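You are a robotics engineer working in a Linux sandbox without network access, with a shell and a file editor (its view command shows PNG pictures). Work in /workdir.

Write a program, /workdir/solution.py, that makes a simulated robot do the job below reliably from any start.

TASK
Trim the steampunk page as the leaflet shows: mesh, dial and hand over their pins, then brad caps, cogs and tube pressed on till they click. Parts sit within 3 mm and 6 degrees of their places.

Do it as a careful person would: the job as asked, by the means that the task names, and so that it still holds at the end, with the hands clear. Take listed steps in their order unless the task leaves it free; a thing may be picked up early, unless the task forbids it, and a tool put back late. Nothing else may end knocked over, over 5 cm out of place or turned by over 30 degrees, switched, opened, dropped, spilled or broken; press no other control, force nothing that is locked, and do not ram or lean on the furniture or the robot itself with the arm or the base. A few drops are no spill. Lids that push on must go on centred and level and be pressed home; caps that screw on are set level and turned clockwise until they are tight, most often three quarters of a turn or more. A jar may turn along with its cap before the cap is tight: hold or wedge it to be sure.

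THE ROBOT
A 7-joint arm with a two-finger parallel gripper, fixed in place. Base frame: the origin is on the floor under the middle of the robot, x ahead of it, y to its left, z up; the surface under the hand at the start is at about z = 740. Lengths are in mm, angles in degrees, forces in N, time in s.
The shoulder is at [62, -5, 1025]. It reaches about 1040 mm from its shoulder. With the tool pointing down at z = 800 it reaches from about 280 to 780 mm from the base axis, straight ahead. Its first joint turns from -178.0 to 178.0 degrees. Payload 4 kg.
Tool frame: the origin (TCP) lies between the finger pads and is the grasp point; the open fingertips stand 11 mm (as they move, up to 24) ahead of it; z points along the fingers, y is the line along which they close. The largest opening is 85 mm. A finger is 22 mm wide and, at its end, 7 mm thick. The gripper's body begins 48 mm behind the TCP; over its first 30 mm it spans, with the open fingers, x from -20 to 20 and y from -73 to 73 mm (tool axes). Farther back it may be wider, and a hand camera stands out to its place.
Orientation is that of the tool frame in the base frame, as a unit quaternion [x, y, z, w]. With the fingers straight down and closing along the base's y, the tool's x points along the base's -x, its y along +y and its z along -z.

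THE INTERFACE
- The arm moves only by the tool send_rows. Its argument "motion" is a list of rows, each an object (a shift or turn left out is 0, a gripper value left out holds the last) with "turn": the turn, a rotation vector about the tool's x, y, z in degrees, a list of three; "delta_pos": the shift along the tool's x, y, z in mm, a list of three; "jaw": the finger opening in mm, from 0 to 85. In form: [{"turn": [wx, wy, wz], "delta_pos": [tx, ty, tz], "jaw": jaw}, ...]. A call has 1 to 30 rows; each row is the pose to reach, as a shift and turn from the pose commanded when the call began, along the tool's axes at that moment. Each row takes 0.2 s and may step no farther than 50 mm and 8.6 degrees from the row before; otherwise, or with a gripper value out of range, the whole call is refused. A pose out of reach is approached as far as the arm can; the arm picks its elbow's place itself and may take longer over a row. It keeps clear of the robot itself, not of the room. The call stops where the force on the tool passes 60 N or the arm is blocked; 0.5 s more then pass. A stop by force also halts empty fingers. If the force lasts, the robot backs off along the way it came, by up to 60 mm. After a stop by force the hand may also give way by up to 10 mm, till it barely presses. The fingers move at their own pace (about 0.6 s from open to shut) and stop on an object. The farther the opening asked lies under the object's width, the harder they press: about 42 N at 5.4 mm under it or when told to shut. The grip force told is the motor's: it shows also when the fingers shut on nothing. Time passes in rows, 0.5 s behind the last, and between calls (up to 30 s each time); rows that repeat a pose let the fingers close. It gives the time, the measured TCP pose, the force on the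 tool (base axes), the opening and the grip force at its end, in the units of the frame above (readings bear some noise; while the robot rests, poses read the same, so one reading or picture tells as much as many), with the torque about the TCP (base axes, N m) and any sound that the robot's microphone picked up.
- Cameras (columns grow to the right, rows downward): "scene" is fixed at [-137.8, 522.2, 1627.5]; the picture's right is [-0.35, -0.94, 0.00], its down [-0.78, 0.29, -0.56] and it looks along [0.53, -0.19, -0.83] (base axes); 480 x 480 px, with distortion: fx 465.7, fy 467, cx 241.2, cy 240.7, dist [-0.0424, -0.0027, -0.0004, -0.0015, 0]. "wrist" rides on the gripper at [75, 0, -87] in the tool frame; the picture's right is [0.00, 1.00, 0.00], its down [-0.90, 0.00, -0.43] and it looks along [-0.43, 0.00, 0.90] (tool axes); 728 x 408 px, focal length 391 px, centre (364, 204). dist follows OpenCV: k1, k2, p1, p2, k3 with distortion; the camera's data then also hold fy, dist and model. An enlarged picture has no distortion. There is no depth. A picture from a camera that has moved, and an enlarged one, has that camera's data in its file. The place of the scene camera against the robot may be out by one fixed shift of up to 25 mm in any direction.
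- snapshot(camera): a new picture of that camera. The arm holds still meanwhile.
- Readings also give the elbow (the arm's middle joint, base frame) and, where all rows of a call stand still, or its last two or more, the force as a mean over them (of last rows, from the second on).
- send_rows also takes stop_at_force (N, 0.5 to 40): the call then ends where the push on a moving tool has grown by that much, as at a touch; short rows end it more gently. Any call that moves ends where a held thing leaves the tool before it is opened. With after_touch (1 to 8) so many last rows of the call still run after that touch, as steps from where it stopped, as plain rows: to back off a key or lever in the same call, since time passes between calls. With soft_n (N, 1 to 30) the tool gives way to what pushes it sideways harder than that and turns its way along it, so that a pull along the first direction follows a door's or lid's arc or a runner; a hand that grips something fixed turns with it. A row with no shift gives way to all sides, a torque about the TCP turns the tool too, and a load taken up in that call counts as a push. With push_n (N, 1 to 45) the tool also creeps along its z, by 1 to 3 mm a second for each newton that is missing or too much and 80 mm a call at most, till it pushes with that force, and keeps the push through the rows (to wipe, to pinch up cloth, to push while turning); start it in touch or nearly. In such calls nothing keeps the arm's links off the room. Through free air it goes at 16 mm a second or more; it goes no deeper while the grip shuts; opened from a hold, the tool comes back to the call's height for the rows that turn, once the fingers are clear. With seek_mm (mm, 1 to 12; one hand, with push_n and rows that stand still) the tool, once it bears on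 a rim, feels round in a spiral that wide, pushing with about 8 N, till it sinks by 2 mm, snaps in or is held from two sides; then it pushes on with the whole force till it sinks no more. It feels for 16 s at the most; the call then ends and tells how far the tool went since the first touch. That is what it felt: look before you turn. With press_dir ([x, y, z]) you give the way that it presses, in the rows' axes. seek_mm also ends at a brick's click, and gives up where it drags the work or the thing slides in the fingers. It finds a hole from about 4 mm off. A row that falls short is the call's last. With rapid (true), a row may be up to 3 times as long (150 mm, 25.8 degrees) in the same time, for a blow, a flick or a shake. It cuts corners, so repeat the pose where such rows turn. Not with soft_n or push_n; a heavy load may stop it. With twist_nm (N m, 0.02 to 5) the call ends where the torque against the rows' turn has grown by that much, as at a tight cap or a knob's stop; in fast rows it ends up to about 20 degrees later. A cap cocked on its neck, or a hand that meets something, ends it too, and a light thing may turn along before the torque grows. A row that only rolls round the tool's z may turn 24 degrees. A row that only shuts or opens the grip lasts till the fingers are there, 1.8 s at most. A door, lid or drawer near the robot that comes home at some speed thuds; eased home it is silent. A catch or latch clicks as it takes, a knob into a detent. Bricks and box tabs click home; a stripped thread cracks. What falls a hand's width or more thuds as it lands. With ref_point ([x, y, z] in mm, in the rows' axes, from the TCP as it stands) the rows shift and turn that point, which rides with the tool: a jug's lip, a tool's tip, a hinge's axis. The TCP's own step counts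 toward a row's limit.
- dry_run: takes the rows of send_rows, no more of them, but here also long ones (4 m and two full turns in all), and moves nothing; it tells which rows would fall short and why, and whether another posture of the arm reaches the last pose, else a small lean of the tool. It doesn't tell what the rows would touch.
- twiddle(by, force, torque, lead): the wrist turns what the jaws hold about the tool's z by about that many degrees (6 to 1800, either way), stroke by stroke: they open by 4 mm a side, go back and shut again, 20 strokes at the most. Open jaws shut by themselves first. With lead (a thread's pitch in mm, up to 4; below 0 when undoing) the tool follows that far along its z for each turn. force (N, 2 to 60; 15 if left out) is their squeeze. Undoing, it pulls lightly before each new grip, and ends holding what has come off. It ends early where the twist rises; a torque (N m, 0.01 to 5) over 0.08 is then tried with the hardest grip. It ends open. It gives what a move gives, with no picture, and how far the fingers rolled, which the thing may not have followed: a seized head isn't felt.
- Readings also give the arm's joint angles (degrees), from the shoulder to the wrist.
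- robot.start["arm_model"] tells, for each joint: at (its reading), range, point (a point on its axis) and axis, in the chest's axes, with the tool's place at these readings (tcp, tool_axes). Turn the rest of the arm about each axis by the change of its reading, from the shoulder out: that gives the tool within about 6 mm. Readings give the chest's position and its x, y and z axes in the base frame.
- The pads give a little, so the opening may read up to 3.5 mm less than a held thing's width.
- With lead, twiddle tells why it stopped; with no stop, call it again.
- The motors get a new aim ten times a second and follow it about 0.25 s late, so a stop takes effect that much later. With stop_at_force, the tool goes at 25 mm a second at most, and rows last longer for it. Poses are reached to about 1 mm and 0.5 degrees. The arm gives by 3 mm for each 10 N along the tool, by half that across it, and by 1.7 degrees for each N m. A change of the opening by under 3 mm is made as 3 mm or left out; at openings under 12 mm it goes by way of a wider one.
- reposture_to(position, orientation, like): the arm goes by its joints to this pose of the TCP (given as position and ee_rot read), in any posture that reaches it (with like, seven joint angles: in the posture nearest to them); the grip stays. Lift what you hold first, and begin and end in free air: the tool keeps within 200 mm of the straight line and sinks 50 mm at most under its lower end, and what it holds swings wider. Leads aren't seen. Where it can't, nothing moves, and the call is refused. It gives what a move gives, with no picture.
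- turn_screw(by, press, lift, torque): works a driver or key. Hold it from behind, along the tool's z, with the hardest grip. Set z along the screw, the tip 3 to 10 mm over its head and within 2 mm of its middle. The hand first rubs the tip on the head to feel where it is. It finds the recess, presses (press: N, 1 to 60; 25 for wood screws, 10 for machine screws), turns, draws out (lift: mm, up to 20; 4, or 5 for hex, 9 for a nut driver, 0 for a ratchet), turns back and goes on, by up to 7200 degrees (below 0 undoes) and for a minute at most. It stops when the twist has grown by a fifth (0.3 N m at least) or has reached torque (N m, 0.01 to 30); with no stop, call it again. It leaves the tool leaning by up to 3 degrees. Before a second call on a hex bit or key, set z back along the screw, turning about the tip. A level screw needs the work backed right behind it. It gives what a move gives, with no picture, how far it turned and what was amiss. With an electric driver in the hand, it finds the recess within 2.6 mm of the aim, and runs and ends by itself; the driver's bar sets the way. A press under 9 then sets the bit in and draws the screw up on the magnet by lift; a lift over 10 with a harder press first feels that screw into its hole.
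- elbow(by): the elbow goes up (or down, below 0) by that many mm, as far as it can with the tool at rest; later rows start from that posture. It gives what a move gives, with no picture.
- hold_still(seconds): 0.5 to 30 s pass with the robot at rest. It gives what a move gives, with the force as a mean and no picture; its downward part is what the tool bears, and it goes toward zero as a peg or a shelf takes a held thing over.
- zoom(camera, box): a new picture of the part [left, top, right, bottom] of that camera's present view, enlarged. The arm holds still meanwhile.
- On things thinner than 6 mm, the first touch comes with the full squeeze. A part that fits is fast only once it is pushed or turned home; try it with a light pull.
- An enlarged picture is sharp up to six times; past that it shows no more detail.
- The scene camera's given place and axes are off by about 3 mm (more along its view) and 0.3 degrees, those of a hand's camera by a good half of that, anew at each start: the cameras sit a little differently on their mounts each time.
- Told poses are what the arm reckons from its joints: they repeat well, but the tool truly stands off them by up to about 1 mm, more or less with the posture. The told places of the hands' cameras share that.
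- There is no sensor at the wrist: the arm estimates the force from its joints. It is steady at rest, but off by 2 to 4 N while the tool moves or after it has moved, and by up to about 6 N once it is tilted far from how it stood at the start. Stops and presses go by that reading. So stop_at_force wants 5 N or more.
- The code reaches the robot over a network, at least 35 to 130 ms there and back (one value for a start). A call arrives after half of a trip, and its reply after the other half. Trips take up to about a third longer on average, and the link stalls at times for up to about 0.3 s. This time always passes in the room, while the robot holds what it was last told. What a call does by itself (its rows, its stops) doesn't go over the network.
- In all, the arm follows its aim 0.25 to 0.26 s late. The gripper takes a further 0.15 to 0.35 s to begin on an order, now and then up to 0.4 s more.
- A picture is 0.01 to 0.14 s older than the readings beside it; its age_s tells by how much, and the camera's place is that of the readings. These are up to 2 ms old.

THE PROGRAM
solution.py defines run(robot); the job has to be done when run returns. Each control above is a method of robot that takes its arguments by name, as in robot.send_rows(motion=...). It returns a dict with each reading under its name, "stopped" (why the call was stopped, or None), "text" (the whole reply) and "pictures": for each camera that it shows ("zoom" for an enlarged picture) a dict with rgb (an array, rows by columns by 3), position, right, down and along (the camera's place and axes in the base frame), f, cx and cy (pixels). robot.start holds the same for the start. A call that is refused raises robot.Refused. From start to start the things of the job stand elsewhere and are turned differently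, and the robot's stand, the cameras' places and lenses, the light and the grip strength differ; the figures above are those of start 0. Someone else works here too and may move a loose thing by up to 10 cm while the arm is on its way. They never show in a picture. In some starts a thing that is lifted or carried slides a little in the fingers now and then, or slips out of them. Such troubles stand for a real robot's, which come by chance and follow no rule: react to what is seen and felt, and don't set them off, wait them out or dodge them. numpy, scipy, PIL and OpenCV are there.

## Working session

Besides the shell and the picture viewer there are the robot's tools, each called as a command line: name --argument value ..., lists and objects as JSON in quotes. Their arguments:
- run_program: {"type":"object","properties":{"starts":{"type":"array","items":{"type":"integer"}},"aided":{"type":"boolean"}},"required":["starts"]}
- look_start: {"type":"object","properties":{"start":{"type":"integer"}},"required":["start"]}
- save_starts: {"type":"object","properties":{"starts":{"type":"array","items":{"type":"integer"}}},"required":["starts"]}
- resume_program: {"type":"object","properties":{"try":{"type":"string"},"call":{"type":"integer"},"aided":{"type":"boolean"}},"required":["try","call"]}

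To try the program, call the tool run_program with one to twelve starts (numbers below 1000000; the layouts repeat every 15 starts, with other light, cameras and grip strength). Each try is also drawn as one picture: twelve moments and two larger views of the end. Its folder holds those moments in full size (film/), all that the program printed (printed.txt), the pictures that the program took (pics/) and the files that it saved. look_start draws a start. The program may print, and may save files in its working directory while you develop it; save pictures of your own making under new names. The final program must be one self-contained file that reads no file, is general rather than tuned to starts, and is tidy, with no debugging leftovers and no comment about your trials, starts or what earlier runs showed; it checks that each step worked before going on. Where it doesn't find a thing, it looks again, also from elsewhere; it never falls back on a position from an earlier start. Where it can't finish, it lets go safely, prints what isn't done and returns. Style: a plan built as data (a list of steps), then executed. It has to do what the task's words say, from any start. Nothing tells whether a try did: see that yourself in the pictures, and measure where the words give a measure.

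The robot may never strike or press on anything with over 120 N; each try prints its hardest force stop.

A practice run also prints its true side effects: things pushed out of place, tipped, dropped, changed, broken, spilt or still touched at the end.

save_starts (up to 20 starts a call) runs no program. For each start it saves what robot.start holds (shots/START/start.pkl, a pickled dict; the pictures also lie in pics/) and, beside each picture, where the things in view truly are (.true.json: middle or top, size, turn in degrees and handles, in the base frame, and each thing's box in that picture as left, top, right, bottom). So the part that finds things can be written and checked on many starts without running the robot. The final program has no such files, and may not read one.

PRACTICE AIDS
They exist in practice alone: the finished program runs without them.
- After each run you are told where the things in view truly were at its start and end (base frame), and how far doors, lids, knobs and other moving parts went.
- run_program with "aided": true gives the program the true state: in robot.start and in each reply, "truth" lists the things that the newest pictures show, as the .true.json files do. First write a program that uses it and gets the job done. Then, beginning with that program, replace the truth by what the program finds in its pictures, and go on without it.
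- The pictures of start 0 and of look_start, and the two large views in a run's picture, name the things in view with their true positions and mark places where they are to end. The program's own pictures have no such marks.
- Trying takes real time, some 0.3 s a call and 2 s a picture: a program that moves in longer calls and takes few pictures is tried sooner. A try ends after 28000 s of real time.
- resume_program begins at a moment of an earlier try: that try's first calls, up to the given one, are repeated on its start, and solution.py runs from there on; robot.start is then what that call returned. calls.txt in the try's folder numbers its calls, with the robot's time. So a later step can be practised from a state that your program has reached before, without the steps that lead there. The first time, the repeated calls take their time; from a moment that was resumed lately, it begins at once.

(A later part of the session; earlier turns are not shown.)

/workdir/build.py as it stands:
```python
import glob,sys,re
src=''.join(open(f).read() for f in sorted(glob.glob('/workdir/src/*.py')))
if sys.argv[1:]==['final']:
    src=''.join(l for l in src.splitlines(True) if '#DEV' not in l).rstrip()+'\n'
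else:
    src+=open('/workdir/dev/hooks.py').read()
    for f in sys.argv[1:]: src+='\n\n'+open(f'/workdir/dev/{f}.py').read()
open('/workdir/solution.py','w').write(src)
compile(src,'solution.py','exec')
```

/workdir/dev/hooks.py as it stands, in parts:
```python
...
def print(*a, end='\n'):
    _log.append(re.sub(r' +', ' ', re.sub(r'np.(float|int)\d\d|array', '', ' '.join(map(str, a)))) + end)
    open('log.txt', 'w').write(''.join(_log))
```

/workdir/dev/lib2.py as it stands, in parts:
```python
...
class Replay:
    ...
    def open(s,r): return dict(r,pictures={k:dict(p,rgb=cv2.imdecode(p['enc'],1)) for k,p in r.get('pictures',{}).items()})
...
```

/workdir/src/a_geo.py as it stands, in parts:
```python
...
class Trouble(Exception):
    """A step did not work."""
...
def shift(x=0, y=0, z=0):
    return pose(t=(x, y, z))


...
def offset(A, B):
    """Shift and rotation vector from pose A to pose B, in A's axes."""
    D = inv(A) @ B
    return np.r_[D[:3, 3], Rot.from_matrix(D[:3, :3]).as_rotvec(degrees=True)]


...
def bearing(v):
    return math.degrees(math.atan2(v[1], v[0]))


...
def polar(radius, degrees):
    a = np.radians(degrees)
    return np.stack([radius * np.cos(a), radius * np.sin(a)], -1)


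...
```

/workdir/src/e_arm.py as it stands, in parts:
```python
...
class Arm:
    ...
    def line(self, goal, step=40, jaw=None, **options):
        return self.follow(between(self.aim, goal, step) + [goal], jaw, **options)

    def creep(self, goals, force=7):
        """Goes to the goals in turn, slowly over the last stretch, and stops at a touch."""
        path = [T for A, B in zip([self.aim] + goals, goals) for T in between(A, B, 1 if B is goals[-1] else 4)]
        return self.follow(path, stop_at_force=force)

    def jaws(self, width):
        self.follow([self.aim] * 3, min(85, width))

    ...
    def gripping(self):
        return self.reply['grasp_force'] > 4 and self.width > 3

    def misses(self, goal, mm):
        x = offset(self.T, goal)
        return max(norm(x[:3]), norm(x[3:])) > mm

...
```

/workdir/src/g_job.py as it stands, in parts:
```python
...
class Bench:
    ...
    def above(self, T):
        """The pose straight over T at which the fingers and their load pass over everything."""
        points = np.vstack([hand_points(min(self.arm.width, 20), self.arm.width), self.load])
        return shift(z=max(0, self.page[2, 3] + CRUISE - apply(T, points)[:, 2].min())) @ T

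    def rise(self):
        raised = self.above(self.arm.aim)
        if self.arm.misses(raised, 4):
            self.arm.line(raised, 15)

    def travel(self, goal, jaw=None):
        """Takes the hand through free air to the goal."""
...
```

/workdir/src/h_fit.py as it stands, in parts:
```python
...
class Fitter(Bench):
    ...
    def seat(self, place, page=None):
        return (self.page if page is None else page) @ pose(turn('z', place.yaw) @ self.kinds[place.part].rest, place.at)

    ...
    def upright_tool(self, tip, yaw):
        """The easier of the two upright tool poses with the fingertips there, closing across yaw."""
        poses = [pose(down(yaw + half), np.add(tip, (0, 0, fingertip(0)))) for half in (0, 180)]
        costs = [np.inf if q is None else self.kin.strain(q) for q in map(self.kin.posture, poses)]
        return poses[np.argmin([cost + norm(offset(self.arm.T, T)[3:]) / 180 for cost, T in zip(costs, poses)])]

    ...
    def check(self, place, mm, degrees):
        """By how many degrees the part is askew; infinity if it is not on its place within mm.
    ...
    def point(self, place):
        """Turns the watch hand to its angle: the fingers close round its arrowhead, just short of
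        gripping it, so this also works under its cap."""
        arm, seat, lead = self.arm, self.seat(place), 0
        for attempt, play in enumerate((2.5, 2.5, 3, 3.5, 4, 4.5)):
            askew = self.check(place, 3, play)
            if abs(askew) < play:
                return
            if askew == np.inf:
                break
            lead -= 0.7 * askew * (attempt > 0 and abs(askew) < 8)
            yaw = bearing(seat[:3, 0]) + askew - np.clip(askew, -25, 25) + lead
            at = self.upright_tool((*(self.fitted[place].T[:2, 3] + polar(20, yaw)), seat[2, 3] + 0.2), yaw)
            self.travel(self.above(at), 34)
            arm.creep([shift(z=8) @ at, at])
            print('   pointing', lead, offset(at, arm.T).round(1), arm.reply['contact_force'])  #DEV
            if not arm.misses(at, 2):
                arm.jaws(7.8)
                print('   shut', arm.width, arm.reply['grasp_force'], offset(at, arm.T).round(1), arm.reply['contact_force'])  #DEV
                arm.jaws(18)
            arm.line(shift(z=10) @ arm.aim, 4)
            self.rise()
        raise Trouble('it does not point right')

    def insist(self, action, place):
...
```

```bash
cd /workdir && cat src/b_vis.py
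```

```text
# ---------------------------------------------------------------- seeing

class Shape:
    """A rigid thing as the edges that a camera may see and the space that it fills."""
    CELL = 0.25

    def __init__(self, step):
        self.step = step
        self.marks = np.zeros((0, 7))
        self.barrels, self.slabs, self.cells = [], [], None
        self.middle, self.sketches = np.zeros(3), {}
        self.colour, self.spots = None, None

    def line(self, outline, z, shade=0, closed=True):
        """An edge at the height z; shade is 1 where its inside is darker, -1 where lighter."""
        p = np.vstack([outline, outline[:1]]) if closed else np.asarray(outline, float)
        run = np.r_[0, np.cumsum(norm(np.diff(p, axis=0), axis=1))]
        n = max(1, round(run[-1] / self.step))
        s = (np.arange(n) + .5) * run[-1] / n
        before, here, after = (np.c_[np.interp(s + d, run, p[:, 0]), np.interp(s + d, run, p[:, 1]), np.full(n, z)]
                               for d in (-.25, 0, .25))
        straight = norm(after - before, axis=1) > 0.48
        self.marks = np.vstack([self.marks, np.c_[here, unit(after - before), np.full(n, shade)][straight]])
        return self

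    def plate(self, outlines, z0, z1):
        """A flat piece: its outer outline, then those of its holes."""
        for o in outlines:
            self.line(o, z0).line(o, z1)
        self.slabs.append((outlines, z0, z1))
        return self

    def lathe(self, profile, rings=(), bore=0.0, centre=(0, 0)):
        """A round piece from (radius, height) pairs; rings are the pairs that show as edges."""
        for (r0, z0), (r1, z1) in zip(profile, profile[1:]):
            if r0 == r1:
                self.barrels.append((np.array(centre, float), r0, z0, z1))
            cuts = np.linspace(0, 1, 2 if r0 == r1 else 6)
            for a, b in zip(cuts, cuts[1:]):
                rim = circle(min(r0 + (r1 - r0) * a, r0 + (r1 - r0) * b), centre)
                self.slabs.append(([rim] + ([circle(bore, centre)] if bore else []), z0 + (z1 - z0) * a, z0 + (z1 - z0) * b))
        for r, z in rings:
            self.line(circle(r, centre), z)
        return self

    def fill(self):
        corners = np.vstack([np.c_[o[0], np.full(len(o[0]), z)] for o, z0, z1 in self.slabs for z in (z0, z1)])
        self.low, self.high = corners.min(0), corners.max(0)
        self.middle = (self.low + self.high) / 2
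        self.radius = norm(corners - self.middle, axis=1).max()
        self.origin = self.low - 2 * self.CELL
        nx, ny, nz = np.ceil((self.high - self.origin) / self.CELL).astype(int) + 3
        self.cells = np.zeros((nz, ny, nx), bool)
        heights = self.origin[2] + np.arange(nz) * self.CELL
        for outlines, z0, z1 in self.slabs:
            mask = np.zeros((ny, nx), np.uint8)
            cv2.fillPoly(mask, [np.round((o - self.origin[:2]) / self.CELL * 16).astype(np.int32) for o in outlines], 1, shift=4)
            self.cells[(heights >= z0 - 1e-6) & (heights <= z1 + 1e-6)] |= mask > 0
        self.cells = ndimage.binary_erosion(self.cells)
        return self

    def paint(self, colour, z0, z1, radius=99.0):
        """Names the colour that the thing has between two heights."""
        p = np.random.default_rng(0).uniform(self.low, self.high, (20000, 3))
        p = p[self.inside(p) & (p[:, 2] > z0) & (p[:, 2] < z1) & (norm(p[:, :2], axis=1) < radius)]
        along = np.linspace(p[:, 0].min(), p[:, 0].max(), 44)[2:-2]
        self.colour, self.spots = colour, p[np.abs(p[:, :1] - along).argmin(0)]
        return self

    def inside(self, p):
        i = np.clip(np.round((p - self.origin) / self.CELL).astype(int), 0, np.array(self.cells.shape[::-1]) - 1)
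        return self.cells[i[..., 2], i[..., 1], i[..., 0]]

    def edges(self, eye):
        """The edge marks (point, direction, shade) that show from the eye, in the thing's frame."""
        marks = [self.marks]
        for centre, r, z0, z1 in self.barrels:
            d = eye[:2] - centre
            if np.hypot(*d) > 3 * r:
                for side in (-1, 1):
                    x, y = centre + polar(r, np.degrees(math.atan2(d[1], d[0]) + side * math.acos(r / np.hypot(*d))))
                    marks += [[x, y, z, 0, 0, 1, 0] for z in np.arange(z0 + self.step / 2, z1, self.step)]
        marks = np.vstack(marks)
        if self.cells is not None:
            marks = marks[~self.inside(marks[:, None, :3] + unit(eye - marks[:, :3])[:, None] * SIGHT[:, None]).any(1)]
        return marks

    def sketch(self, eye):
        """A sample of the edge marks that show from about that direction."""
        key = tuple(np.round(4 * unit(eye - self.middle)))
        if key not in self.sketches:
            self.sketches[key] = np.random.default_rng(0).permutation(self.edges(self.middle + 200 * unit(np.array(key))))[:160]
        return self.sketches[key]


SIGHT = np.r_[0.4:3:0.4, 3:20:1.0]  # steps along a line of sight
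COLOUR = 0.3  # the weight of colour beside edges


class View:
    """A picture and the pose of its camera."""

    def __init__(self, pic, mount=np.eye(4), wood=(205, 160, 108)):
        self.rgb, self.wood = np.ascontiguousarray(pic['rgb']), np.asarray(wood, float)
        self.told = pose(Rot.from_matrix(np.array([pic['right'], pic['down'], pic['along']]).T).as_matrix(), pic['position'])
        self.T = self.told @ mount
        self.f = np.array([pic['f'], pic.get('fy', pic['f'])], float)
        self.c = np.array([pic['cx'], pic['cy']], float) - 0.5
        self.size = np.array(self.rgb.shape[1::-1])
        if np.any(pic.get('dist', 0)):
            K = np.array([[self.f[0], 0, self.c[0]], [0, self.f[1], self.c[1]], [0, 0, 1]])
            self.rgb = cv2.undistort(self.rgb, K, np.array(pic['dist'], float))
        self.blocked = np.zeros(self.rgb.shape[:2], np.uint8)
        self.blurs = {}
        self.tool, self.gap = None, 0  # a held part shows between the fingers

    def project(self, points, T=None):
        T = self.T if T is None else T
        d = (np.asarray(points, float) - T[:3, 3]) @ T[:3, :3]
        return self.c + self.f * d[..., :2] / np.maximum(d[..., 2:], 1)

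    def cast(self, uv, z):
        """Where the pixels' rays meet the level z."""
        uv = np.asarray(uv, float)
        d = np.concatenate([(uv - self.c) / self.f, np.ones(uv.shape[:-1] + (1,))], -1) @ self.T[:3, :3].T
        return self.T[:3, 3] + d * (z - self.T[2, 3]) / np.minimum(d[..., 2:], -1e-3)

    def scale(self, point):
        """Pixels per mm at the point."""
        return self.f[0] / max(1, (point - self.T[:3, 3]) @ self.T[:3, 2])

    def frames(self, uv):
        return ((uv > 2) & (uv < self.size - 3)).all(-1)

    def shows(self, uv):
        i = np.clip(np.round(uv).astype(int), 0, self.size - 1)
        return self.frames(uv) & (self.blocked[i[..., 1], i[..., 0]] == 0)

    def hide(self, points):
        """Leaves out the patch of the picture that the points span."""
        cv2.fillConvexPoly(self.blocked, cv2.convexHull(np.round(self.project(points)).astype(np.int32)), 1)

    def smooth(self, sigma):
        if sigma not in self.blurs:
            self.blurs[sigma] = cv2.GaussianBlur(self.rgb.astype(np.float32), (0, 0), sigma)
        return self.blurs[sigma]

    def sample(self, uv, sigma=1.0):
        flat = np.asarray(uv, np.float32).reshape(len(uv), -1, 2)
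        return cv2.remap(self.smooth(sigma), flat, None, cv2.INTER_LINEAR, borderMode=cv2.BORDER_REPLICATE).reshape(np.shape(uv)[:-1] + (3,))

    def tint(self, rgb, name):
        """How surely, 0 to 1, these colours are of the named sort; the board's wood is the reference."""
        r, g, b = np.moveaxis(np.log(rgb / self.wood + 0.08), -1, 0)
        return np.clip({'red': 4 * (r + b - 2 * g - 0.25), 'teal': 4 * (g - r - 0.35), 'grey': 7 * (b - r - 0.16),
                        'tan': 8 * (0.3 - b + r), 'dark': np.maximum(7 * (b - r - 0.16), -4 * (r + 0.8))}[name], 0, 1)

    def outline(self, shape, T):
        """The shape's edge marks in view at the pose T, their pixels and their normals."""
        marks = shape.edges(apply(inv(T), self.T[:3, 3]))
        uv = self.project(apply(T, marks[:, :3]))
        along = unit(self.project(apply(T, marks[:, :3] + 0.1 * marks[:, 3:6])) - uv)
        ok = self.shows(uv)
        if self.tool is not None:
            ok |= self.frames(uv) & (np.abs(apply(inv(self.tool) @ T, marks[:, :3])[:, 1]) < self.gap / 2)
        return marks[ok], uv[ok], along[ok, ::-1] * (1, -1)

    def match(self, shape, T, reach):
        """For the shape's edge points the picture's edges within reach (pixels) and their weights."""
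        marks, uv, normal = self.outline(shape, T)
        points = marks[:, :3]
        if not len(points):
            return points, uv, normal, np.zeros(0)
        step = max(0.5, reach / 10)
        s = np.arange(-round(reach / step) - 2, round(reach / step) + 3) * step
        side = normal[:, ::-1] * (1, -1)
        line = uv[:, None] + s[:, None] * normal[:, None]
        sigma = 0.8 if reach < 6 else 1.5
        left, mid, right = (self.sample(line + k * sigma * side[:, None], sigma) for k in (-1, 0, 1))
        slope = ((left + mid + right)[:, 2:] - (left + mid + right)[:, :-2]) / (6 * step)
        across = norm(slope, axis=-1)
        along = norm(right - left, axis=-1)[:, 1:-1] / (2 * sigma)
        g, s = across[:, 1:-1], s[2:-2]
        peak = (g >= across[:, :-2]) & (g > across[:, 2:]) & (along[:, 1:-1] < 0.7 * g)
        peak &= slope[:, 1:-1].sum(-1) * marks[:, 6:] <= 0
        strength = g / (g + 4.0)
        k = np.argmax(peak * strength * np.exp(-0.7 * (s / reach) ** 2), 1)
        n = np.arange(len(k))
        a, b, c = across[n, k], across[n, k + 1], across[n, k + 2]
        shift = s[k] + step * np.clip(0.5 * (a - c) / np.minimum(a - 2 * b + c, -1e-6), -1, 1)
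        return points, uv + shift[:, None] * normal, normal, peak[n, k] * strength[n, k] ** 2


def fit(shape, views, T, reach=3.0, prior=None, spread=None):
    """The pose near T at which the shape's edges lie on those in the views. reach is how far off
    T may be (mm); spread says how far (mm, degrees, in the thing's axes) it may differ from prior."""
    prior = T if prior is None else prior
    stiff = 1 / np.array((20, 20, 20, 40, 40, 40) if spread is None else spread, float)
    for mm in [r for r in (6, 4, 2.5, 1.6, 1.0, 0.6) if r <= reach] + [0.4, 0.25]:
        found = []
        for v in views:
            px = max(1.5, mm * v.scale(T[:3, 3]))
            found.append((v, px) + v.match(shape, T, px))
        for _ in range(3):
            H, b = np.diag(stiff ** 2), -stiff ** 2 * offset(prior, T)
            for v, px, points, target, normal, weight in found:
                if not len(points):
                    continue
                C = inv(v.T) @ T
                d = apply(C, points)
                miss = ((v.c + v.f * d[:, :2] / d[:, 2:] - target) * normal).sum(1)
                pull = normal * v.f / d[:, 2:]
                g = np.c_[pull, -(pull * d[:, :2]).sum(1) / d[:, 2]] @ C[:3, :3]
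                J = np.c_[g, np.radians(np.cross(points, g))]
                w = weight / (1 + (miss / (0.35 * px)) ** 2) ** 2 / (0.7 * px) ** 2
                H, b = H + J.T @ (J * w[:, None]), b - J.T @ (w * miss)
            T = T @ nudge(np.linalg.solve(H, b))
    return T


def agreement(shape, views, T):
    """The share of the shape's edges, 0 to 1, that the views show where the pose T puts them."""
    total = count = 0
    for v in views:
        px = max(1.2, 0.25 * v.scale(T[:3, 3]))
        points, target, normal, weight = v.match(shape, T, px)
        total, count = total + np.minimum(1, 2 * weight).sum(), count + len(points)
    return total / max(count, 0.15 * len(shape.marks))


class Chart:
    """A view redrawn from above round a point, as how clearly an edge of each direction shows."""
    BINS = 12

    def __init__(self, shape, view, centre, reach, cell):
        self.shape, self.eye, self.centre, self.cell = shape, view.T[:3, 3], centre, cell
        self.n, self.m = math.ceil(1.3 * shape.radius / cell), math.ceil(reach / cell)
        axis = np.arange(-2 * (self.n + self.m), 2 * (self.n + self.m) + 1) * cell / 2
        uv = view.project(centre + np.stack(np.meshgrid(axis, axis, 0, indexing='ij'), -1)[:, :, 0])
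        rgb = view.sample(uv, max(0.6, round(0.3 * cell * view.scale(centre), 1)))
        gx, gy = np.gradient(np.sqrt(rgb + 8), axis=(0, 1))
        xx, yy, xy = (gx * gx).sum(-1), (gy * gy).sum(-1), (gx * gy).sum(-1)
        weight = cv2.erode(view.shows(uv).astype(np.uint8), None) / (xx + yy + 0.015)
        a, b = (cv2.GaussianBlur(f * weight, (0, 0), 1.2)[::2, ::2] for f in (xx - yy, 2 * xy))
        layers = [-a * math.cos(t) - b * math.sin(t) for t in np.arange(self.BINS) * 2 * np.pi / self.BINS]
        if shape.colour:
            layers.append(view.tint(rgb[::2, ::2], shape.colour))
        self.patches = np.lib.stride_tricks.sliding_window_view(np.float32(layers), (2 * self.m + 1,) * 2, axis=(1, 2))

    def flatten(self, p):
        return (self.eye + (p - self.eye) * (self.centre[2] - self.eye[2]) / (p[:, 2:] - self.eye[2]) - self.centre)[:, :2]

    def gather(self, layer, p):
        i = np.clip(np.round(p / self.cell).astype(int) + self.n, 0, 2 * self.n)
        return self.patches[layer, i[:, 0], i[:, 1]].sum(0) / len(p)

    def best(self, R):
        """The best score of the shape in this attitude, and where its middle then seems to be."""
        T = pose(R, self.centre - R @ self.shape.middle)
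        marks = self.shape.sketch((self.eye - T[:3, 3]) @ R)
        p = self.flatten(apply(T, marks[:, :3]))
        d = self.flatten(apply(T, marks[:, :3] + marks[:, 3:6])) - p
        score = self.gather(np.round(np.arctan2(d[:, 1], d[:, 0]) / np.pi * self.BINS).astype(int) % self.BINS, p)
        if self.shape.colour:
            score += COLOUR * (self.gather(self.BINS, self.flatten(apply(T, self.shape.spots))) - 1)
        k = np.unravel_index(score.argmax(), score.shape)
        return score[k], self.centre + np.r_[np.array(k) - self.m, 0] * self.cell


def search(shape, views, centre, attitudes, reach, cell):
    """For each attitude the score and pose at which the shape suits the views best; best first."""
    charts, found = [Chart(shape, v, centre, reach, cell) for v in views], []
    for R in attitudes:
        scores, spots = zip(*(c.best(R) for c in charts))
        middle, apart = spots[0], 0
        if len(charts) > 1:
            across = [np.eye(3) - np.outer(ray, ray) for ray in (unit(s - c.eye) for s, c in zip(spots, charts))]
            middle = np.linalg.solve(sum(across), sum(A @ s for A, s in zip(across, spots)))
            apart = norm(across[0] @ (middle - spots[0])) + max(0, abs(middle[2] - centre[2]) - 12)
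        found.append((np.mean(scores) - 0.03 * apart, pose(R, middle - R @ shape.middle)))
    return sorted(found, key=lambda f: -f[0])


def merit(shape, views, T):
    """How well the views bear out the shape's edges and colour at the pose T."""
    if not shape.colour:
        return agreement(shape, views, T)
    tint = np.mean([v.tint(v.sample(v.project(apply(T, shape.spots))), shape.colour) for v in views])
    return agreement(shape, views, T) + COLOUR * (tint - 1)
```

```bash
cd /workdir && python - <<'EOF'
p='src/h_fit.py'
s=open(p).read()
a=s.index("        arm, seat, lead = self.arm, self.seat(place), 0\n")
b=s.index("        raise Trouble('it does not point right')")
s=s[:a]+'''        arm, seat, lead = self.arm, self.seat(place), 0
        for play in (3, 3, 3.5, 3.5, 4, 4.5):
            askew = self.check(place, 3, play)
            if abs(askew) < play:
                return
            if askew == np.inf:
                break
            lead -= 1.5 * np.sign(askew)  # makes up for the slack between the fingers
            yaw = bearing(seat[:3, 0]) + askew - np.clip(askew, -25, 25) + lead
            at = self.upright_tool((*(self.fitted[place].T[:2, 3] + polar(20, yaw)), seat[2, 3] + 0.3), yaw)
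            self.travel(self.above(at), 34)
            arm.creep([shift(z=8) @ at, at, at])
            print('   pointing', lead, offset(at, arm.T).round(1), arm.reply['contact_force'])  #DEV
            if not arm.misses(at, 2):
                arm.jaws(7.8)
                print('   shut', arm.width, arm.reply['grasp_force'], offset(at, arm.T).round(1), arm.reply['contact_force'])  #DEV
                if arm.gripping():
                    arm.jaws(14)
            arm.line(shift(z=10) @ arm.aim, 2)
            self.rise()
'''+s[b:]
open(p,'w').write(s)
EOF
grep -n "def creep" -A5 src/e_arm.py; python build.py main
```

```text
73:    def creep(self, goals, force=7):
74-        """Goes to the goals in turn, slowly over the last stretch, and stops at a touch."""
75-        path = [T for A, B in zip([self.aim] + goals, goals) for T in between(A, B, 1 if B is goals[-1] else 4)]
76-        return self.follow(path, stop_at_force=force)
77-
78-    def jaws(self, width):
```

run_program --starts '[30,32,33,37]' --aided true

```text
start 30: the program ran to its end; ended at 697 s after 409 calls; force stops 0; side effects: none; picture: runs/019_start30/film.png
truly, at the start (base frame, mm): stiffened mesh patch middle [308.0, 576.0, 758.0], turned -45.0 degrees; pocket watch dial middle [688.0, 269.0, 750.0], turned -66.0 degrees; red watch hand middle [594.0, 278.0, 753.0], turned 61.0 degrees; silver brad cap middle [289.0, 280.0, 746.0], turned -18.0 degrees; silver brad cap middle [377.0, 234.0, 755.0], turned -11.0 degrees; silver brad cap middle [544.0, 173.0, 755.0], turned -108.0 degrees; large page cog middle [237.0, 491.0, 756.0], turned 62.0 degrees; middle page cog middle [182.0, 639.0, 756.0], turned 32.0 degrees; small page cog middle [153.0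, 475.0, 756.0], turned 42.0 degrees; teal glitter tube middle [269.0, 714.0, 756.0], turned 140.0 degrees
truly, at the end (base frame, mm): stiffened mesh patch middle [368.0, 474.0, 754.0], turned -45.0 degrees; pocket watch dial middle [456.0, 435.0, 757.0], turned -45.0 degrees; red watch hand middle [459.0, 428.0, 765.0], turned -14.0 degrees; silver brad cap middle [343.0, 449.0, 761.0], turned -37.0 degrees; silver brad cap middle [451.0, 429.0, 775.0], turned 37.0 degrees; silver brad cap middle [393.0, 499.0, 761.0], turned -41.0 degrees; large page cog middle [364.0, 329.0, 762.0], turned 15.0 degrees; middle page cog middle [364.0, 377.0, 762.0], turned -45.0 degrees; small page cog middle [398.0, 371.0, 762.0], turned -85.0 degrees; teal glitter tube middle [284.0, 384.0, 764.0], turned -45.0 degrees; mesh-printed board page middle [379.0, 414.0, 763.0], turned -45.0 degrees; page project board middle [378.0, 414.0, 748.0], turned -45.0 degrees; page leaflet middle [621.0, 597.0, 873.0], turned -53.0 degrees

start 32: the program ran to its end; ended at 760 s after 440 calls; force stops 0; side effects: none; picture: runs/019_start32/film.png
truly, at the start (base frame, mm): stiffened mesh patch middle [272.0, 612.0, 758.0], turned -45.0 degrees; pocket watch dial middle [551.0, 367.0, 753.0], turned 84.0 degrees; red watch hand middle [638.0, 353.0, 753.0], turned 33.0 degrees; silver brad cap middle [288.0, 271.0, 746.0], turned 141.0 degrees; silver brad cap middle [371.0, 297.0, 755.0], turned -173.0 degrees; silver brad cap middle [338.0, 253.0, 755.0], turned 146.0 degrees; large page cog middle [117.0, 526.0, 756.0], turned 95.0 degrees; middle page cog middle [27.0, 591.0, 752.0], turned -79.0 degrees; small page cog middle [212.0, 628.0, 756.0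], turned 121.0 degrees; teal glitter tube middle [169.0, 801.0, 747.0], turned -143.0 degrees; mesh-printed board page middle [343.0, 449.0, 763.0], turned -45.0 degrees; page project board middle [343.0, 449.0, 748.0], turned -45.0 degrees
truly, at the end (base frame, mm): stiffened mesh patch middle [333.0, 510.0, 754.0], turned -45.0 degrees; pocket watch dial middle [420.0, 470.0, 757.0], turned -45.0 degrees; red watch hand middle [423.0, 463.0, 765.0], turned -15.0 degrees; silver brad cap middle [307.0, 484.0, 761.0], turned 25.0 degrees; silver brad cap middle [415.0, 465.0, 775.0], turned 86.0 degrees; silver brad cap middle [358.0, 535.0, 761.0], turned 92.0 degrees; large page cog middle [329.0, 365.0, 762.0], turned 75.0 degrees; middle page cog middle [329.0, 412.0, 762.0], turned -45.0 degrees; small page cog middle [363.0, 406.0, 762.0], turned -2.0 degrees; teal glitter tube middle [248.0, 420.0, 764.0], turned 135.0 degrees; mesh-printed board page middle [343.0, 450.0, 763.0], turned -45.0 degrees; page project board middle [343.0, 449.0, 748.0], turned -45.0 degrees; page leaflet middle [569.0, 700.0, 873.0], turned -62.0 degrees

start 33: the program ran to its end; ended at 731 s after 422 calls; force stops 0; side effects: none; picture: runs/019_start33/film.png
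truly, at the start (base frame, mm): stiffened mesh patch middle [308.0, 576.0, 758.0], turned -45.0 degrees; pocket watch dial middle [605.0, 403.0, 751.0], turned 47.0 degrees; red watch hand middle [572.0, 297.0, 753.0], turned 21.0 degrees; silver brad cap middle [460.0, 197.0, 755.0], turned -73.0 degrees; silver brad cap middle [409.0, 247.0, 755.0], turned 106.0 degrees; silver brad cap middle [423.0, 185.0, 755.0], turned 57.0 degrees; large page cog middle [244.0, 517.0, 756.0], turned -36.0 degrees; middle page cog middle [130.0, 468.0, 756.0], turned -135.0 degrees; small page cog middle [84.0, 569.0, 753.0], turned -5.0 degrees; teal glitter tube middle [306.0, 731.0, 751.0], turned -126.0 degrees; mesh-printed board page middle [378.0, 414.0, 763.0], turned -45.0 degrees; page project board middle [378.0, 414.0, 748.0], turned -45.0 degrees
truly, at the end (base frame, mm): stiffened mesh patch middle [367.0, 475.0, 754.0], turned -45.0 degrees; pocket watch dial middle [456.0, 436.0, 757.0], turned -45.0 degrees; red watch hand middle [459.0, 428.0, 765.0], turned -12.0 degrees; silver brad cap middle [393.0, 500.0, 761.0], turned -157.0 degrees; silver brad cap middle [450.0, 430.0, 775.0], turned 8.0 degrees; silver brad cap middle [342.0, 449.0, 761.0], turned -38.0 degrees; large page cog middle [364.0, 329.0, 762.0], turned -105.0 degrees; middle page cog middle [364.0, 377.0, 762.0], turned -45.0 degrees; small page cog middle [398.0, 371.0, 762.0], turned -165.0 degrees; teal glitter tube middle [284.0, 385.0, 764.0], turned 135.0 degrees; mesh-printed board page middle [378.0, 414.0, 763.0], turned -45.0 degrees; page project board middle [378.0, 414.0, 748.0], turned -45.0 degrees; page leaflet middle [605.0, 636.0, 873.0], turned -49.0 degrees

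start 37: the program ran to its end; ended at 867 s after 472 calls; force stops 0; side effects: none; picture: runs/019_start37/film.png
truly, at the start (base frame, mm): stiffened mesh patch middle [237.0, 576.0, 758.0], turned -45.0 degrees; pocket watch dial middle [612.0, 268.0, 751.0], turned -128.0 degrees; red watch hand middle [570.0, 355.0, 753.0], turned 101.0 degrees; silver brad cap middle [387.0, 164.0, 755.0], turned -107.0 degrees; silver brad cap middle [403.0, 212.0, 755.0], turned 11.0 degrees; silver brad cap middle [354.0, 273.0, 755.0], turned 137.0 degrees; large page cog middle [60.0, 448.0, 755.0], turned 162.0 degrees; middle page cog middle [31.0, 563.0, 756.0], turned 9.0 degrees; small page cog middle [143.0, 601.0, 756.0], turned -9.0 degrees; teal glitter tube middle [138.0, 705.0, 747.0], turned -126.0 degrees; mesh-printed board page middle [308.0, 414.0, 763.0], turned -45.0 degrees; page project board middle [308.0, 414.0, 748.0], turned -45.0 degrees
truly, at the end (base frame, mm): stiffened mesh patch middle [297.0, 474.0, 754.0], turned 135.0 degrees; pocket watch dial middle [386.0, 435.0, 757.0], turned -45.0 degrees; red watch hand middle [388.0, 428.0, 765.0], turned -14.0 degrees; silver brad cap middle [272.0, 449.0, 761.0], turned -111.0 degrees; silver brad cap middle [380.0, 430.0, 775.0], turned -89.0 degrees; silver brad cap middle [323.0, 500.0, 761.0], turned 57.0 degrees; large page cog middle [293.0, 329.0, 762.0], turned 135.0 degrees; middle page cog middle [293.0, 377.0, 762.0], turned -45.0 degrees; small page cog middle [327.0, 371.0, 762.0], turned -125.0 degrees; teal glitter tube middle [213.0, 385.0, 764.0], turned 135.0 degrees; mesh-printed board page middle [308.0, 414.0, 763.0], turned -45.0 degrees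; page project board middle [308.0, 414.0, 748.0], turned -45.0 degrees; page leaflet middle [497.0, 673.0, 873.0], turned -51.0 degrees
```

```bash
cd /workdir; for s in 30 32 33 37; do echo "--- $s"; grep "TROUBLE\|Stopped\|Not done\|trimmed\|hunch\|pointing\|shut\|==\|shove" runs/019_start$s/log.txt | cut -c1-150; done
```

```text
--- 30
== attach mesh 35.2 3
== attach dial 103.0 18
== attach hand 153.3 24
== point hand 198.1 29
== attach cap 201.6 29
== attach cap 266.4 31
== attach cap 320.8 34
== attach large cog 385.7 36
== attach middle cog 452.1 40
== attach small cog 526.3 45
== attach tube 596.8 47
== point hand 658.7 50
== final 662.2 50
The page is trimmed.
--- 32
== attach mesh 32.8 3
TROUBLE it slipped out of the fingers
== attach dial 146.1 31
== attach hand 194.5 38
== point hand 243.8 42
== attach cap 247.4 43
== attach cap 312.7 45
== attach cap 384.8 47
== attach large cog 453.5 49
== attach middle cog 522.4 53
== attach small cog 582.7 58
== attach tube 649.7 59
== point hand 720.8 63
== final 724.4 63
The page is trimmed.
--- 33
== attach mesh 30.8 3
== attach dial 99.9 18
== attach hand 149.7 25
== point hand 200.6 30
== attach cap 204.3 30
== attach cap 275.6 33
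== attach cap 348.0 35
== attach large cog 408.4 37
== attach middle cog 480.8 41
== attach small cog 556.6 46
== attach tube 623.5 47
== point hand 691.9 50
== final 695.5 51
The page is trimmed.
--- 37
== attach mesh 35.1 3
TROUBLE it slipped out of the fingers
== attach dial 170.1 41
TROUBLE the fingers missed it
== attach hand 285.3 64
== point hand 337.1 69
== attach cap 341.1 69
== attach cap 404.5 71
== attach cap 473.1 73
== attach large cog 539.6 76
== attach middle cog 609.5 79
== attach small cog 682.6 83
== attach tube 754.3 85
== point hand 824.8 88
== final 828.7 88
The page is trimmed.
```

View /workdir/runs/019_start37/film.png

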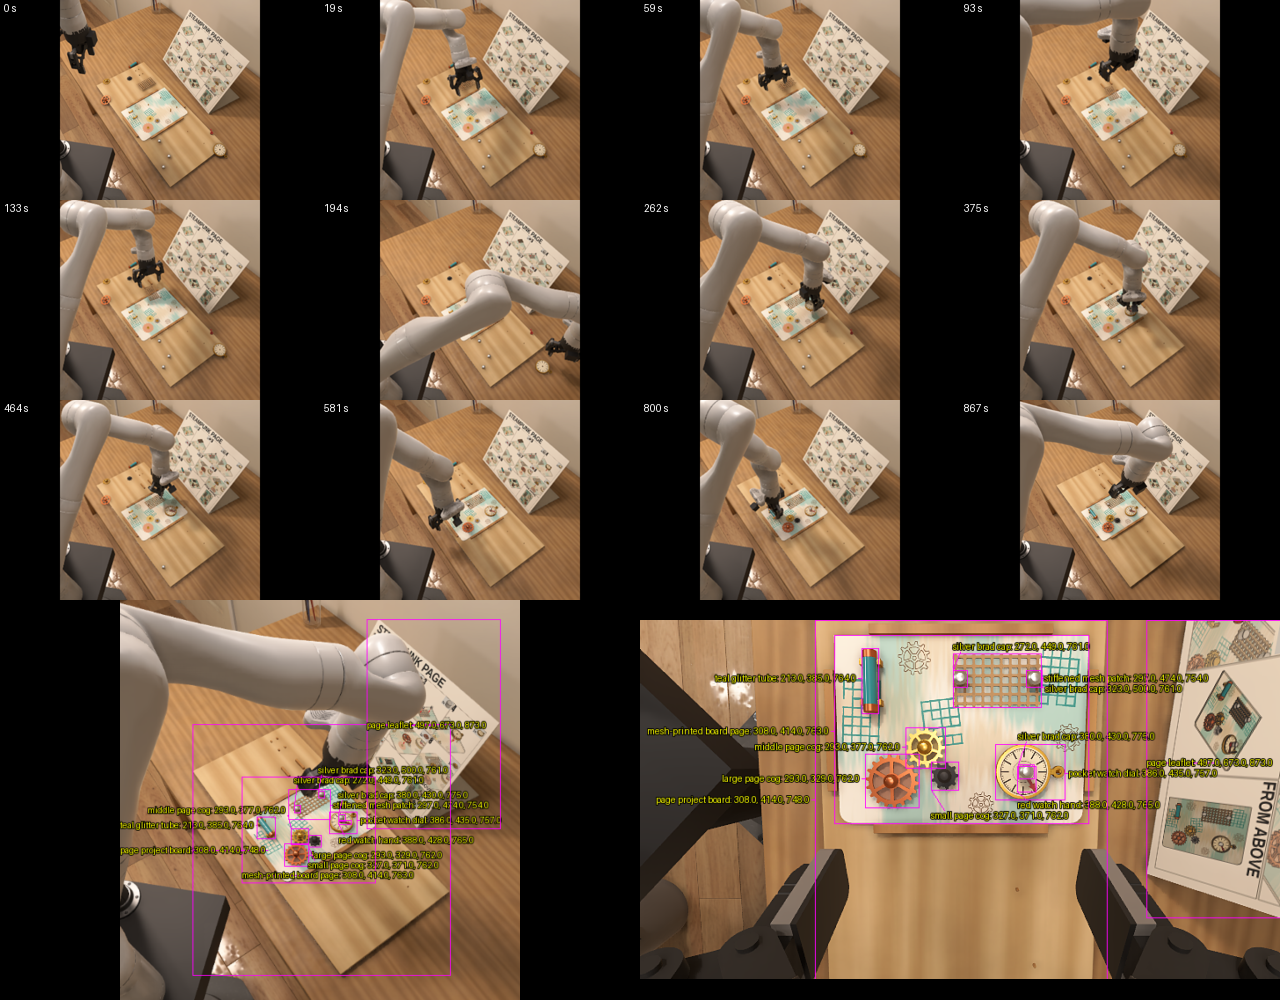

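```bash
cd /workdir && sed -n 1,45p runs/019_start32/log.txt | cut -c1-170; echo; sed -n 1,90p runs/019_start37/log.txt | cut -c1-170
```

```text
 elbow [ 94. 65. 53. 58. -24. 84. -111.] [41.9, 384.1, 1197.1] [ 0.1 0.3 -0.4 0. -0.1 -0.1] [ 82. 58. 18. 57. 4. 82. -128.] [117.7, 355.1, 1243.1]
 elbow [ 8. 53. -50. 91. 18. 48. 76.] [391.8, 40.9, 1279.9] [-0.4 0.4 -0.1 0. -0.1 -0.4] [ 30. 43. -10. 92. -24. 50. 109.] [309.1, 137.1, 1334.9]
calibrated [-1.23 -0.74 -1.14 0.12 0.02 0.03] [342.98 449.14 752.93] [ 0.05 0.03 -45.02] 0.3 [2093, 2340, 1853, 1961, 2153]
== attach mesh 32.8 3
 seen mesh 0.58 [-166. 56. 5.]
 seen dial 0.69 [205. 90. -0.]
 seen large cog 0.59 [-214. -105. 3.]
 seen middle cog 0.48 [-322. -125. -6.]
 seen tube 0.68 [-372. 126. -6.]
 seen small cog 0.48 [-219. 34. 3.]
 seen hand 0.63 [276. 141. 0.]
 seen cap 0.65 [127. -88. 2.]
 seen cap 0.54 [ 135. -142. 2.]
 seen cap 0.50 [ 87. -164. -7.]
 close mesh 0.83 [-165. 65.1 4.3] tilt 0
 grip cost 1.77 ((0.0), (0.0), (61), ([ 0. , 0. , -2.89]), (4.1), (-2.9))
 pre 0.83 [ 0.2 0.1 0.2 -0.2 -0. 0. ]
 gripped [-0.8 -0.2 -0.6 0. 0.2 0. ] 50.0 16.5 [-1.2, -1.4, 4.6]
 ! stopped in row 6: the held thing left the tool; the commande [-0.4, -0.2, 0.7]
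 travel 29 0 [ 26.1 -95.6 -0.6 0.2 -0.2 -149.9] [ 3. 8. -11. -17. 10. 10. 137.] stopped in row 6: the held thing left the tool; the commanded pose is now the measured one
TROUBLE it slipped out of the fingers
 seen mesh 0.55 [-151. 61. 5.]
 seen dial 0.68 [205. 90. -0.]
 seen large cog 0.59 [-214. -105. 3.]
 seen middle cog 0.54 [-324. -121. 3.]
 seen tube 0.68 [-372. 126. -6.]
 seen small cog 0.48 [-219. 34. 3.]
 seen hand 0.62 [276. 141. 0.]
 seen cap 0.64 [127. -88. 2.]
 seen cap 0.56 [ 135. -141. 2.]
 seen cap 0.50 [ 87. -164. -7.]
 close mesh 0.78 [-149.9 60.7 4.6] tilt 0
 grip cost 1.99 ((0.0), (0.0), (61), ([ 7. , 0. , -2.89]), (4.4), (-2.9))
 pre 0.86 [ 0.2 -0.1 0. -0. 0.1 0. ]
 gripped [ 0.9 -0.4 -0.6 -0. 0.4 -0.1] 50.0 20.7 [0.0, -0.8, 1.3]
 gauge 0.85 [-0.1 -0.4 -0.4] [-0.2 -0.1 0. ]
 page 0.89 [-0.1 0.1 -0. 0. 0. 0. ]
 down [0.1 0.1 3.2] [0.7, -0.6, 1.8]
 check 0.88 [ 0.2 -0.1 -0.2] [ 0.1 -0. -0.1] [-0.1 0.2 -0.1] [0.76 0.88]
== attach dial 146.1 31
 close dial 0.89 [205.5 89.6 -0.1] tilt 0
 grip cost 0.86 ((0.0), (0.0), (66), ([ 0. , 0. , -2.22]), (1.5), (1.4))
 pre 0.89 [ 0. -0.1 -0.1 0. -0.1 -0.1]
 gripped [-0. 0.4 -0. -0.1 0.2 -0. ] 54.0 21.2 [0.4, -0.8, 1.1]
 gauge 0.88 [ 0.2 -0.2 -0.1] [ 0. -0.1 0.3]

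 elbow [ 99. 59. 48. 71. -19. 76. -114.] [12.0, 359.9, 1236.9] [-0.2 0.1 -0.4 0.1 -0. 0.1] [ 82. 52. 11. 70. 10. 75. -135.] [111.9, 330.0, 1281.0]
 elbow [ 1. 54. -59. 101. 27. 45. 67.] [397.9, -4.0, 1276.0] [ 0.3 -0.1 0.4 0.1 0. -0.1] [ 24. 40. -17. 102. -21. 44. 109.] [305.8, 102.1, 1350.1]
calibrated [-0.77 0.07 -4.16 -0.01 -0.04 0. ] [307.62 413.97 753.15] [ 0.05 -0.02 -44.98] 0.3 [2062, 2260, 1798, 1876, 2120]
== attach mesh 35.1 3
 seen mesh 0.65 [-164. 67. -3.]
 seen dial 0.65 [308. 105. -0.]
 seen large cog 0.48 [-199. -153. -6.]
 seen middle cog 0.51 [-301. -89. 3.]
 seen tube 0.64 [-327. 88. -6.]
 seen small cog 0.61 [-250. 17. 3.]
 seen hand 0.57 [227. 145. -0.]
 seen cap 0.62 [209. -74. 2.]
 seen cap 0.58 [132. -66. 2.]
 seen cap 0.56 [ 232. -119. 2.]
 close mesh 0.83 [-165. 65. 5.2] tilt 0
 grip cost 1.75 ((0.0), (0.0), (61), ([ 0. , 0. , -2.89]), (5.1), (-2.9))
 pre 0.80 [ 0.1 -0. -0. 0.2 0. -0. ]
 gripped [-0.4 -0. -0.3 0.2 0. 0.2] 50.2 16.9 [0.2, 0.2, 0.3]
 ! stopped in row 18: the held thing left the tool; the command [0.0, 0.6, 0.2]
 travel 29 0 [ 12.7 -45.8 0.2 0.4 -1.6 -73. ] [ 3. 4. -2. -9. 2. 6. 67.] stopped in row 18: the held thing left the tool; the commanded pose is now the measured one
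TROUBLE it slipped out of the fingers
 seen mesh 0.56 [-108. 54. -3.]
 seen dial 0.64 [308. 105. -0.]
 seen large cog 0.46 [-199. -153. -6.]
 seen middle cog 0.51 [-301. -90. 3.]
 seen tube 0.64 [-327. 87. -6.]
 seen small cog 0.57 [-250. 16. 3.]
 seen hand 0.58 [227. 144. -0.]
 seen cap 0.60 [209. -75. 2.]
 seen cap 0.58 [132. -67. 2.]
 seen cap 0.57 [ 232. -119. 2.]
 close mesh 0.55 [-119.8 45.3 5.2] tilt 0
 close mesh 0.83 [-100.5 50.9 4.2] tilt 0
 grip cost 4.28 ((10.0), (10.0), (61), ([-10. , 0. , 1.31]), (-0.9), (-2.4))
 pre 0.82 [-0.1 -0.2 0.2 -0. -0. -0.1]
 gripped [-0.1 -0.3 -1.2 -0.3 0.1 0.1] 50.2 21.4 [0.4, 1.4, 1.4]
 gauge 0.75 [-0.2 -0.3 -0.3] [-0.5 -0.4 -0.4]
 page 0.81 [ 0.1 -0.2 -0.2 -0. 0. 0. ]
 down [0.1 0.1 1.9] [0.6, -0.1, -0.6]
 check 0.87 [ 0.1 -0.1 -0.4] [0.1 0.1 0.3] [ 0.1 -0. -0.1] [0.73 0.87]
== attach dial 170.1 41
 close dial 0.88 [318.1 112.1 -1.9] tilt 13
 grip cost 0.89 ((13.0), (0.0), (66), ([ 0. , 0. , -3.62]), (2.0), (0.0))
 pre 0.90 [-0. 0. -0.2 0. -0. 0. ]
 gripped [-0.1 0. 0. -0. -0.4 0.1] 49.2 0.1 [-0.5, 0.2, -0.1]
TROUBLE the fingers missed it
 close dial 0.16 [340.3 107.9 -9.1] tilt 0
 close dial 0.15 [338.4 109.7 -0.1] tilt 0
 elbow [ 61. 32. 56. 77. -18. 78. -53.] [176.8, 193.2, 1380.0] [-0. 0.2 -0.3 -0. 0.1 0. ] [ 37. 25. 14. 76. 4. 76. -70.] [207.1, 104.9, 1404.9]
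 elbow [ 11. 32. -43. 86. 2. 68. 86.] [278.0, 33.1, 1383.9] [-0.1 0.3 -0.1 0.1 -0.2 0. ] [ 23. 27. -22. 86. -11. 69. 96.] [239.0, 70.2, 1399.2]
 seen dial 0.72 [375. 76. -9.]
 seen large cog 0.48 [-200. -153. -6.]
 seen middle cog 0.58 [-300. -90. 3.]
 seen tube 0.60 [-326. 86. -6.]
 seen small cog 0.54 [-249. 16. 3.]
 seen hand 0.59 [226. 144. -0.]
 seen cap 0.60 [210. -75. 2.]
 seen cap 0.59 [131. -67. 2.]
 seen cap 0.58 [ 232. -120. 2.]
 close dial 0.96 [375.2 75.6 -9.1] tilt 0
 grip cost 0.86 ((0.0), (0.0), (66), ([ 0. , 0. , -2.22]), (1.4), (1.4))
 pre 0.72 [-0.1 -0.1 -0.1 0.3 -0.1 -0.1]
 gripped [ 0. -0.2 -0.6 -0. -0.1 0. ] 54.8 25.3 [0.6, 0.7, 0.8]
 gauge 0.86 [-0. -0. -0.] [-0.4 -0.1 0.1]
 page 0.85 [ 0.2 -0.1 -0.1 0. 0. 0. ]
 down [ 0.5 -0.4 0.1] [0.2, 0.2, -0.5]
 check 0.79 [ 0.5 -0.1 0.4] [ 0.3 0. -0.2] [ 0.2 0. -0.3] [0.77 0.79]
== attach hand 285.3 64
 close hand 0.84 [226.6 144.2 0.7] tilt 1
 grip cost 0.76 ((1.0), (0.0), (23.4), ([ 0. , 0. , -2.9]), (1.2), (1.1))
 pre 0.80 [ 0.4 -0.2 -0.1 -0. 0. 0.6]
 gripped [-0.4 -0.4 -0.4 -0. 0.1 0. ] 11.6 22.2 [-0.1, 2.0, 0.4]
 gauge 0.84 [-0.9 -0.1 -0.1] [ 0. -0. -0.9]
 page 0.82 [-0.3 0. -0.4 0. -0. 0. ]
 down [0. 0.1 1.9] [-1.3, -0.1, 3.2]
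 elbow [ 81. 40. 37. 99. -30. 51. -73.] [110.0, 266.0, 1347.0] [ 0.5 -0.1 0.2 -0. -0.1 -0.1] [ 69. 36. 18. 99. -15. 47. -86.] [155.9, 231.9, 1361.9]
 check 0.82 [-0.1 0.2 0. ] [-0.7 -1.5 1.2] [-0. 0.5 -0.1] [0.79]
 elbow [ 12. 31. -40. 86. -1. 68. 88.] [271.1, 39.0, 1386.9] [ 0.4 -0.1 0.2 0. 0. 0.1] [ 31. 26. -9. 87. -17. 70. 102.] [220.1, 89.9, 1403.1]
== point hand 337.1 69
 check 0.86 [-0.2 0.1 0.1] [-1.3 -0.6 1.4] [ 0.1 0.5 -0.2] [0.82]
== attach cap 341.1 69
 close cap 0.89 [209.8 -75. 2. ] tilt 0
 grip cost 0.54 ((0.0), (0.0), (24.6), ([ 0. , 0. , -3.59]), (1.2), (1.1))
 pre 0.87 [ 0.4 -0.2 0. -0. -0. -0. ]
 gripped [ 0.3 -0.1 -0.2 0.2 -0.2 -0.3] 13.2 23.7 [-0.8, 0.4, 0.2]
 elbow [ 82. 54. 54. 87. -47. 64. -92.] [113.0, 336.9, 1271.0] [-0.2 -0.7 -0.3 0.1 -0.2 0. ] [ 64. 44. 18. 86. -16. 52. -115.] [197.0, 261.1, 1325.0]
 gauge 0.81 [-0.6 0.1 0.2] [0.5 0.1 0. ]
 page 0.88 [-0.4 0.4 -0.3 -0. 0. 0.1]
 down [0.3 0.2 1.5] [-0.9, -0.9, 4.3]
 check 0.81 [ 0.4 -0. 1.7] [ 0.3 -0.9 0. ] [ 0. 0.5 -0.3] [0.8]
```

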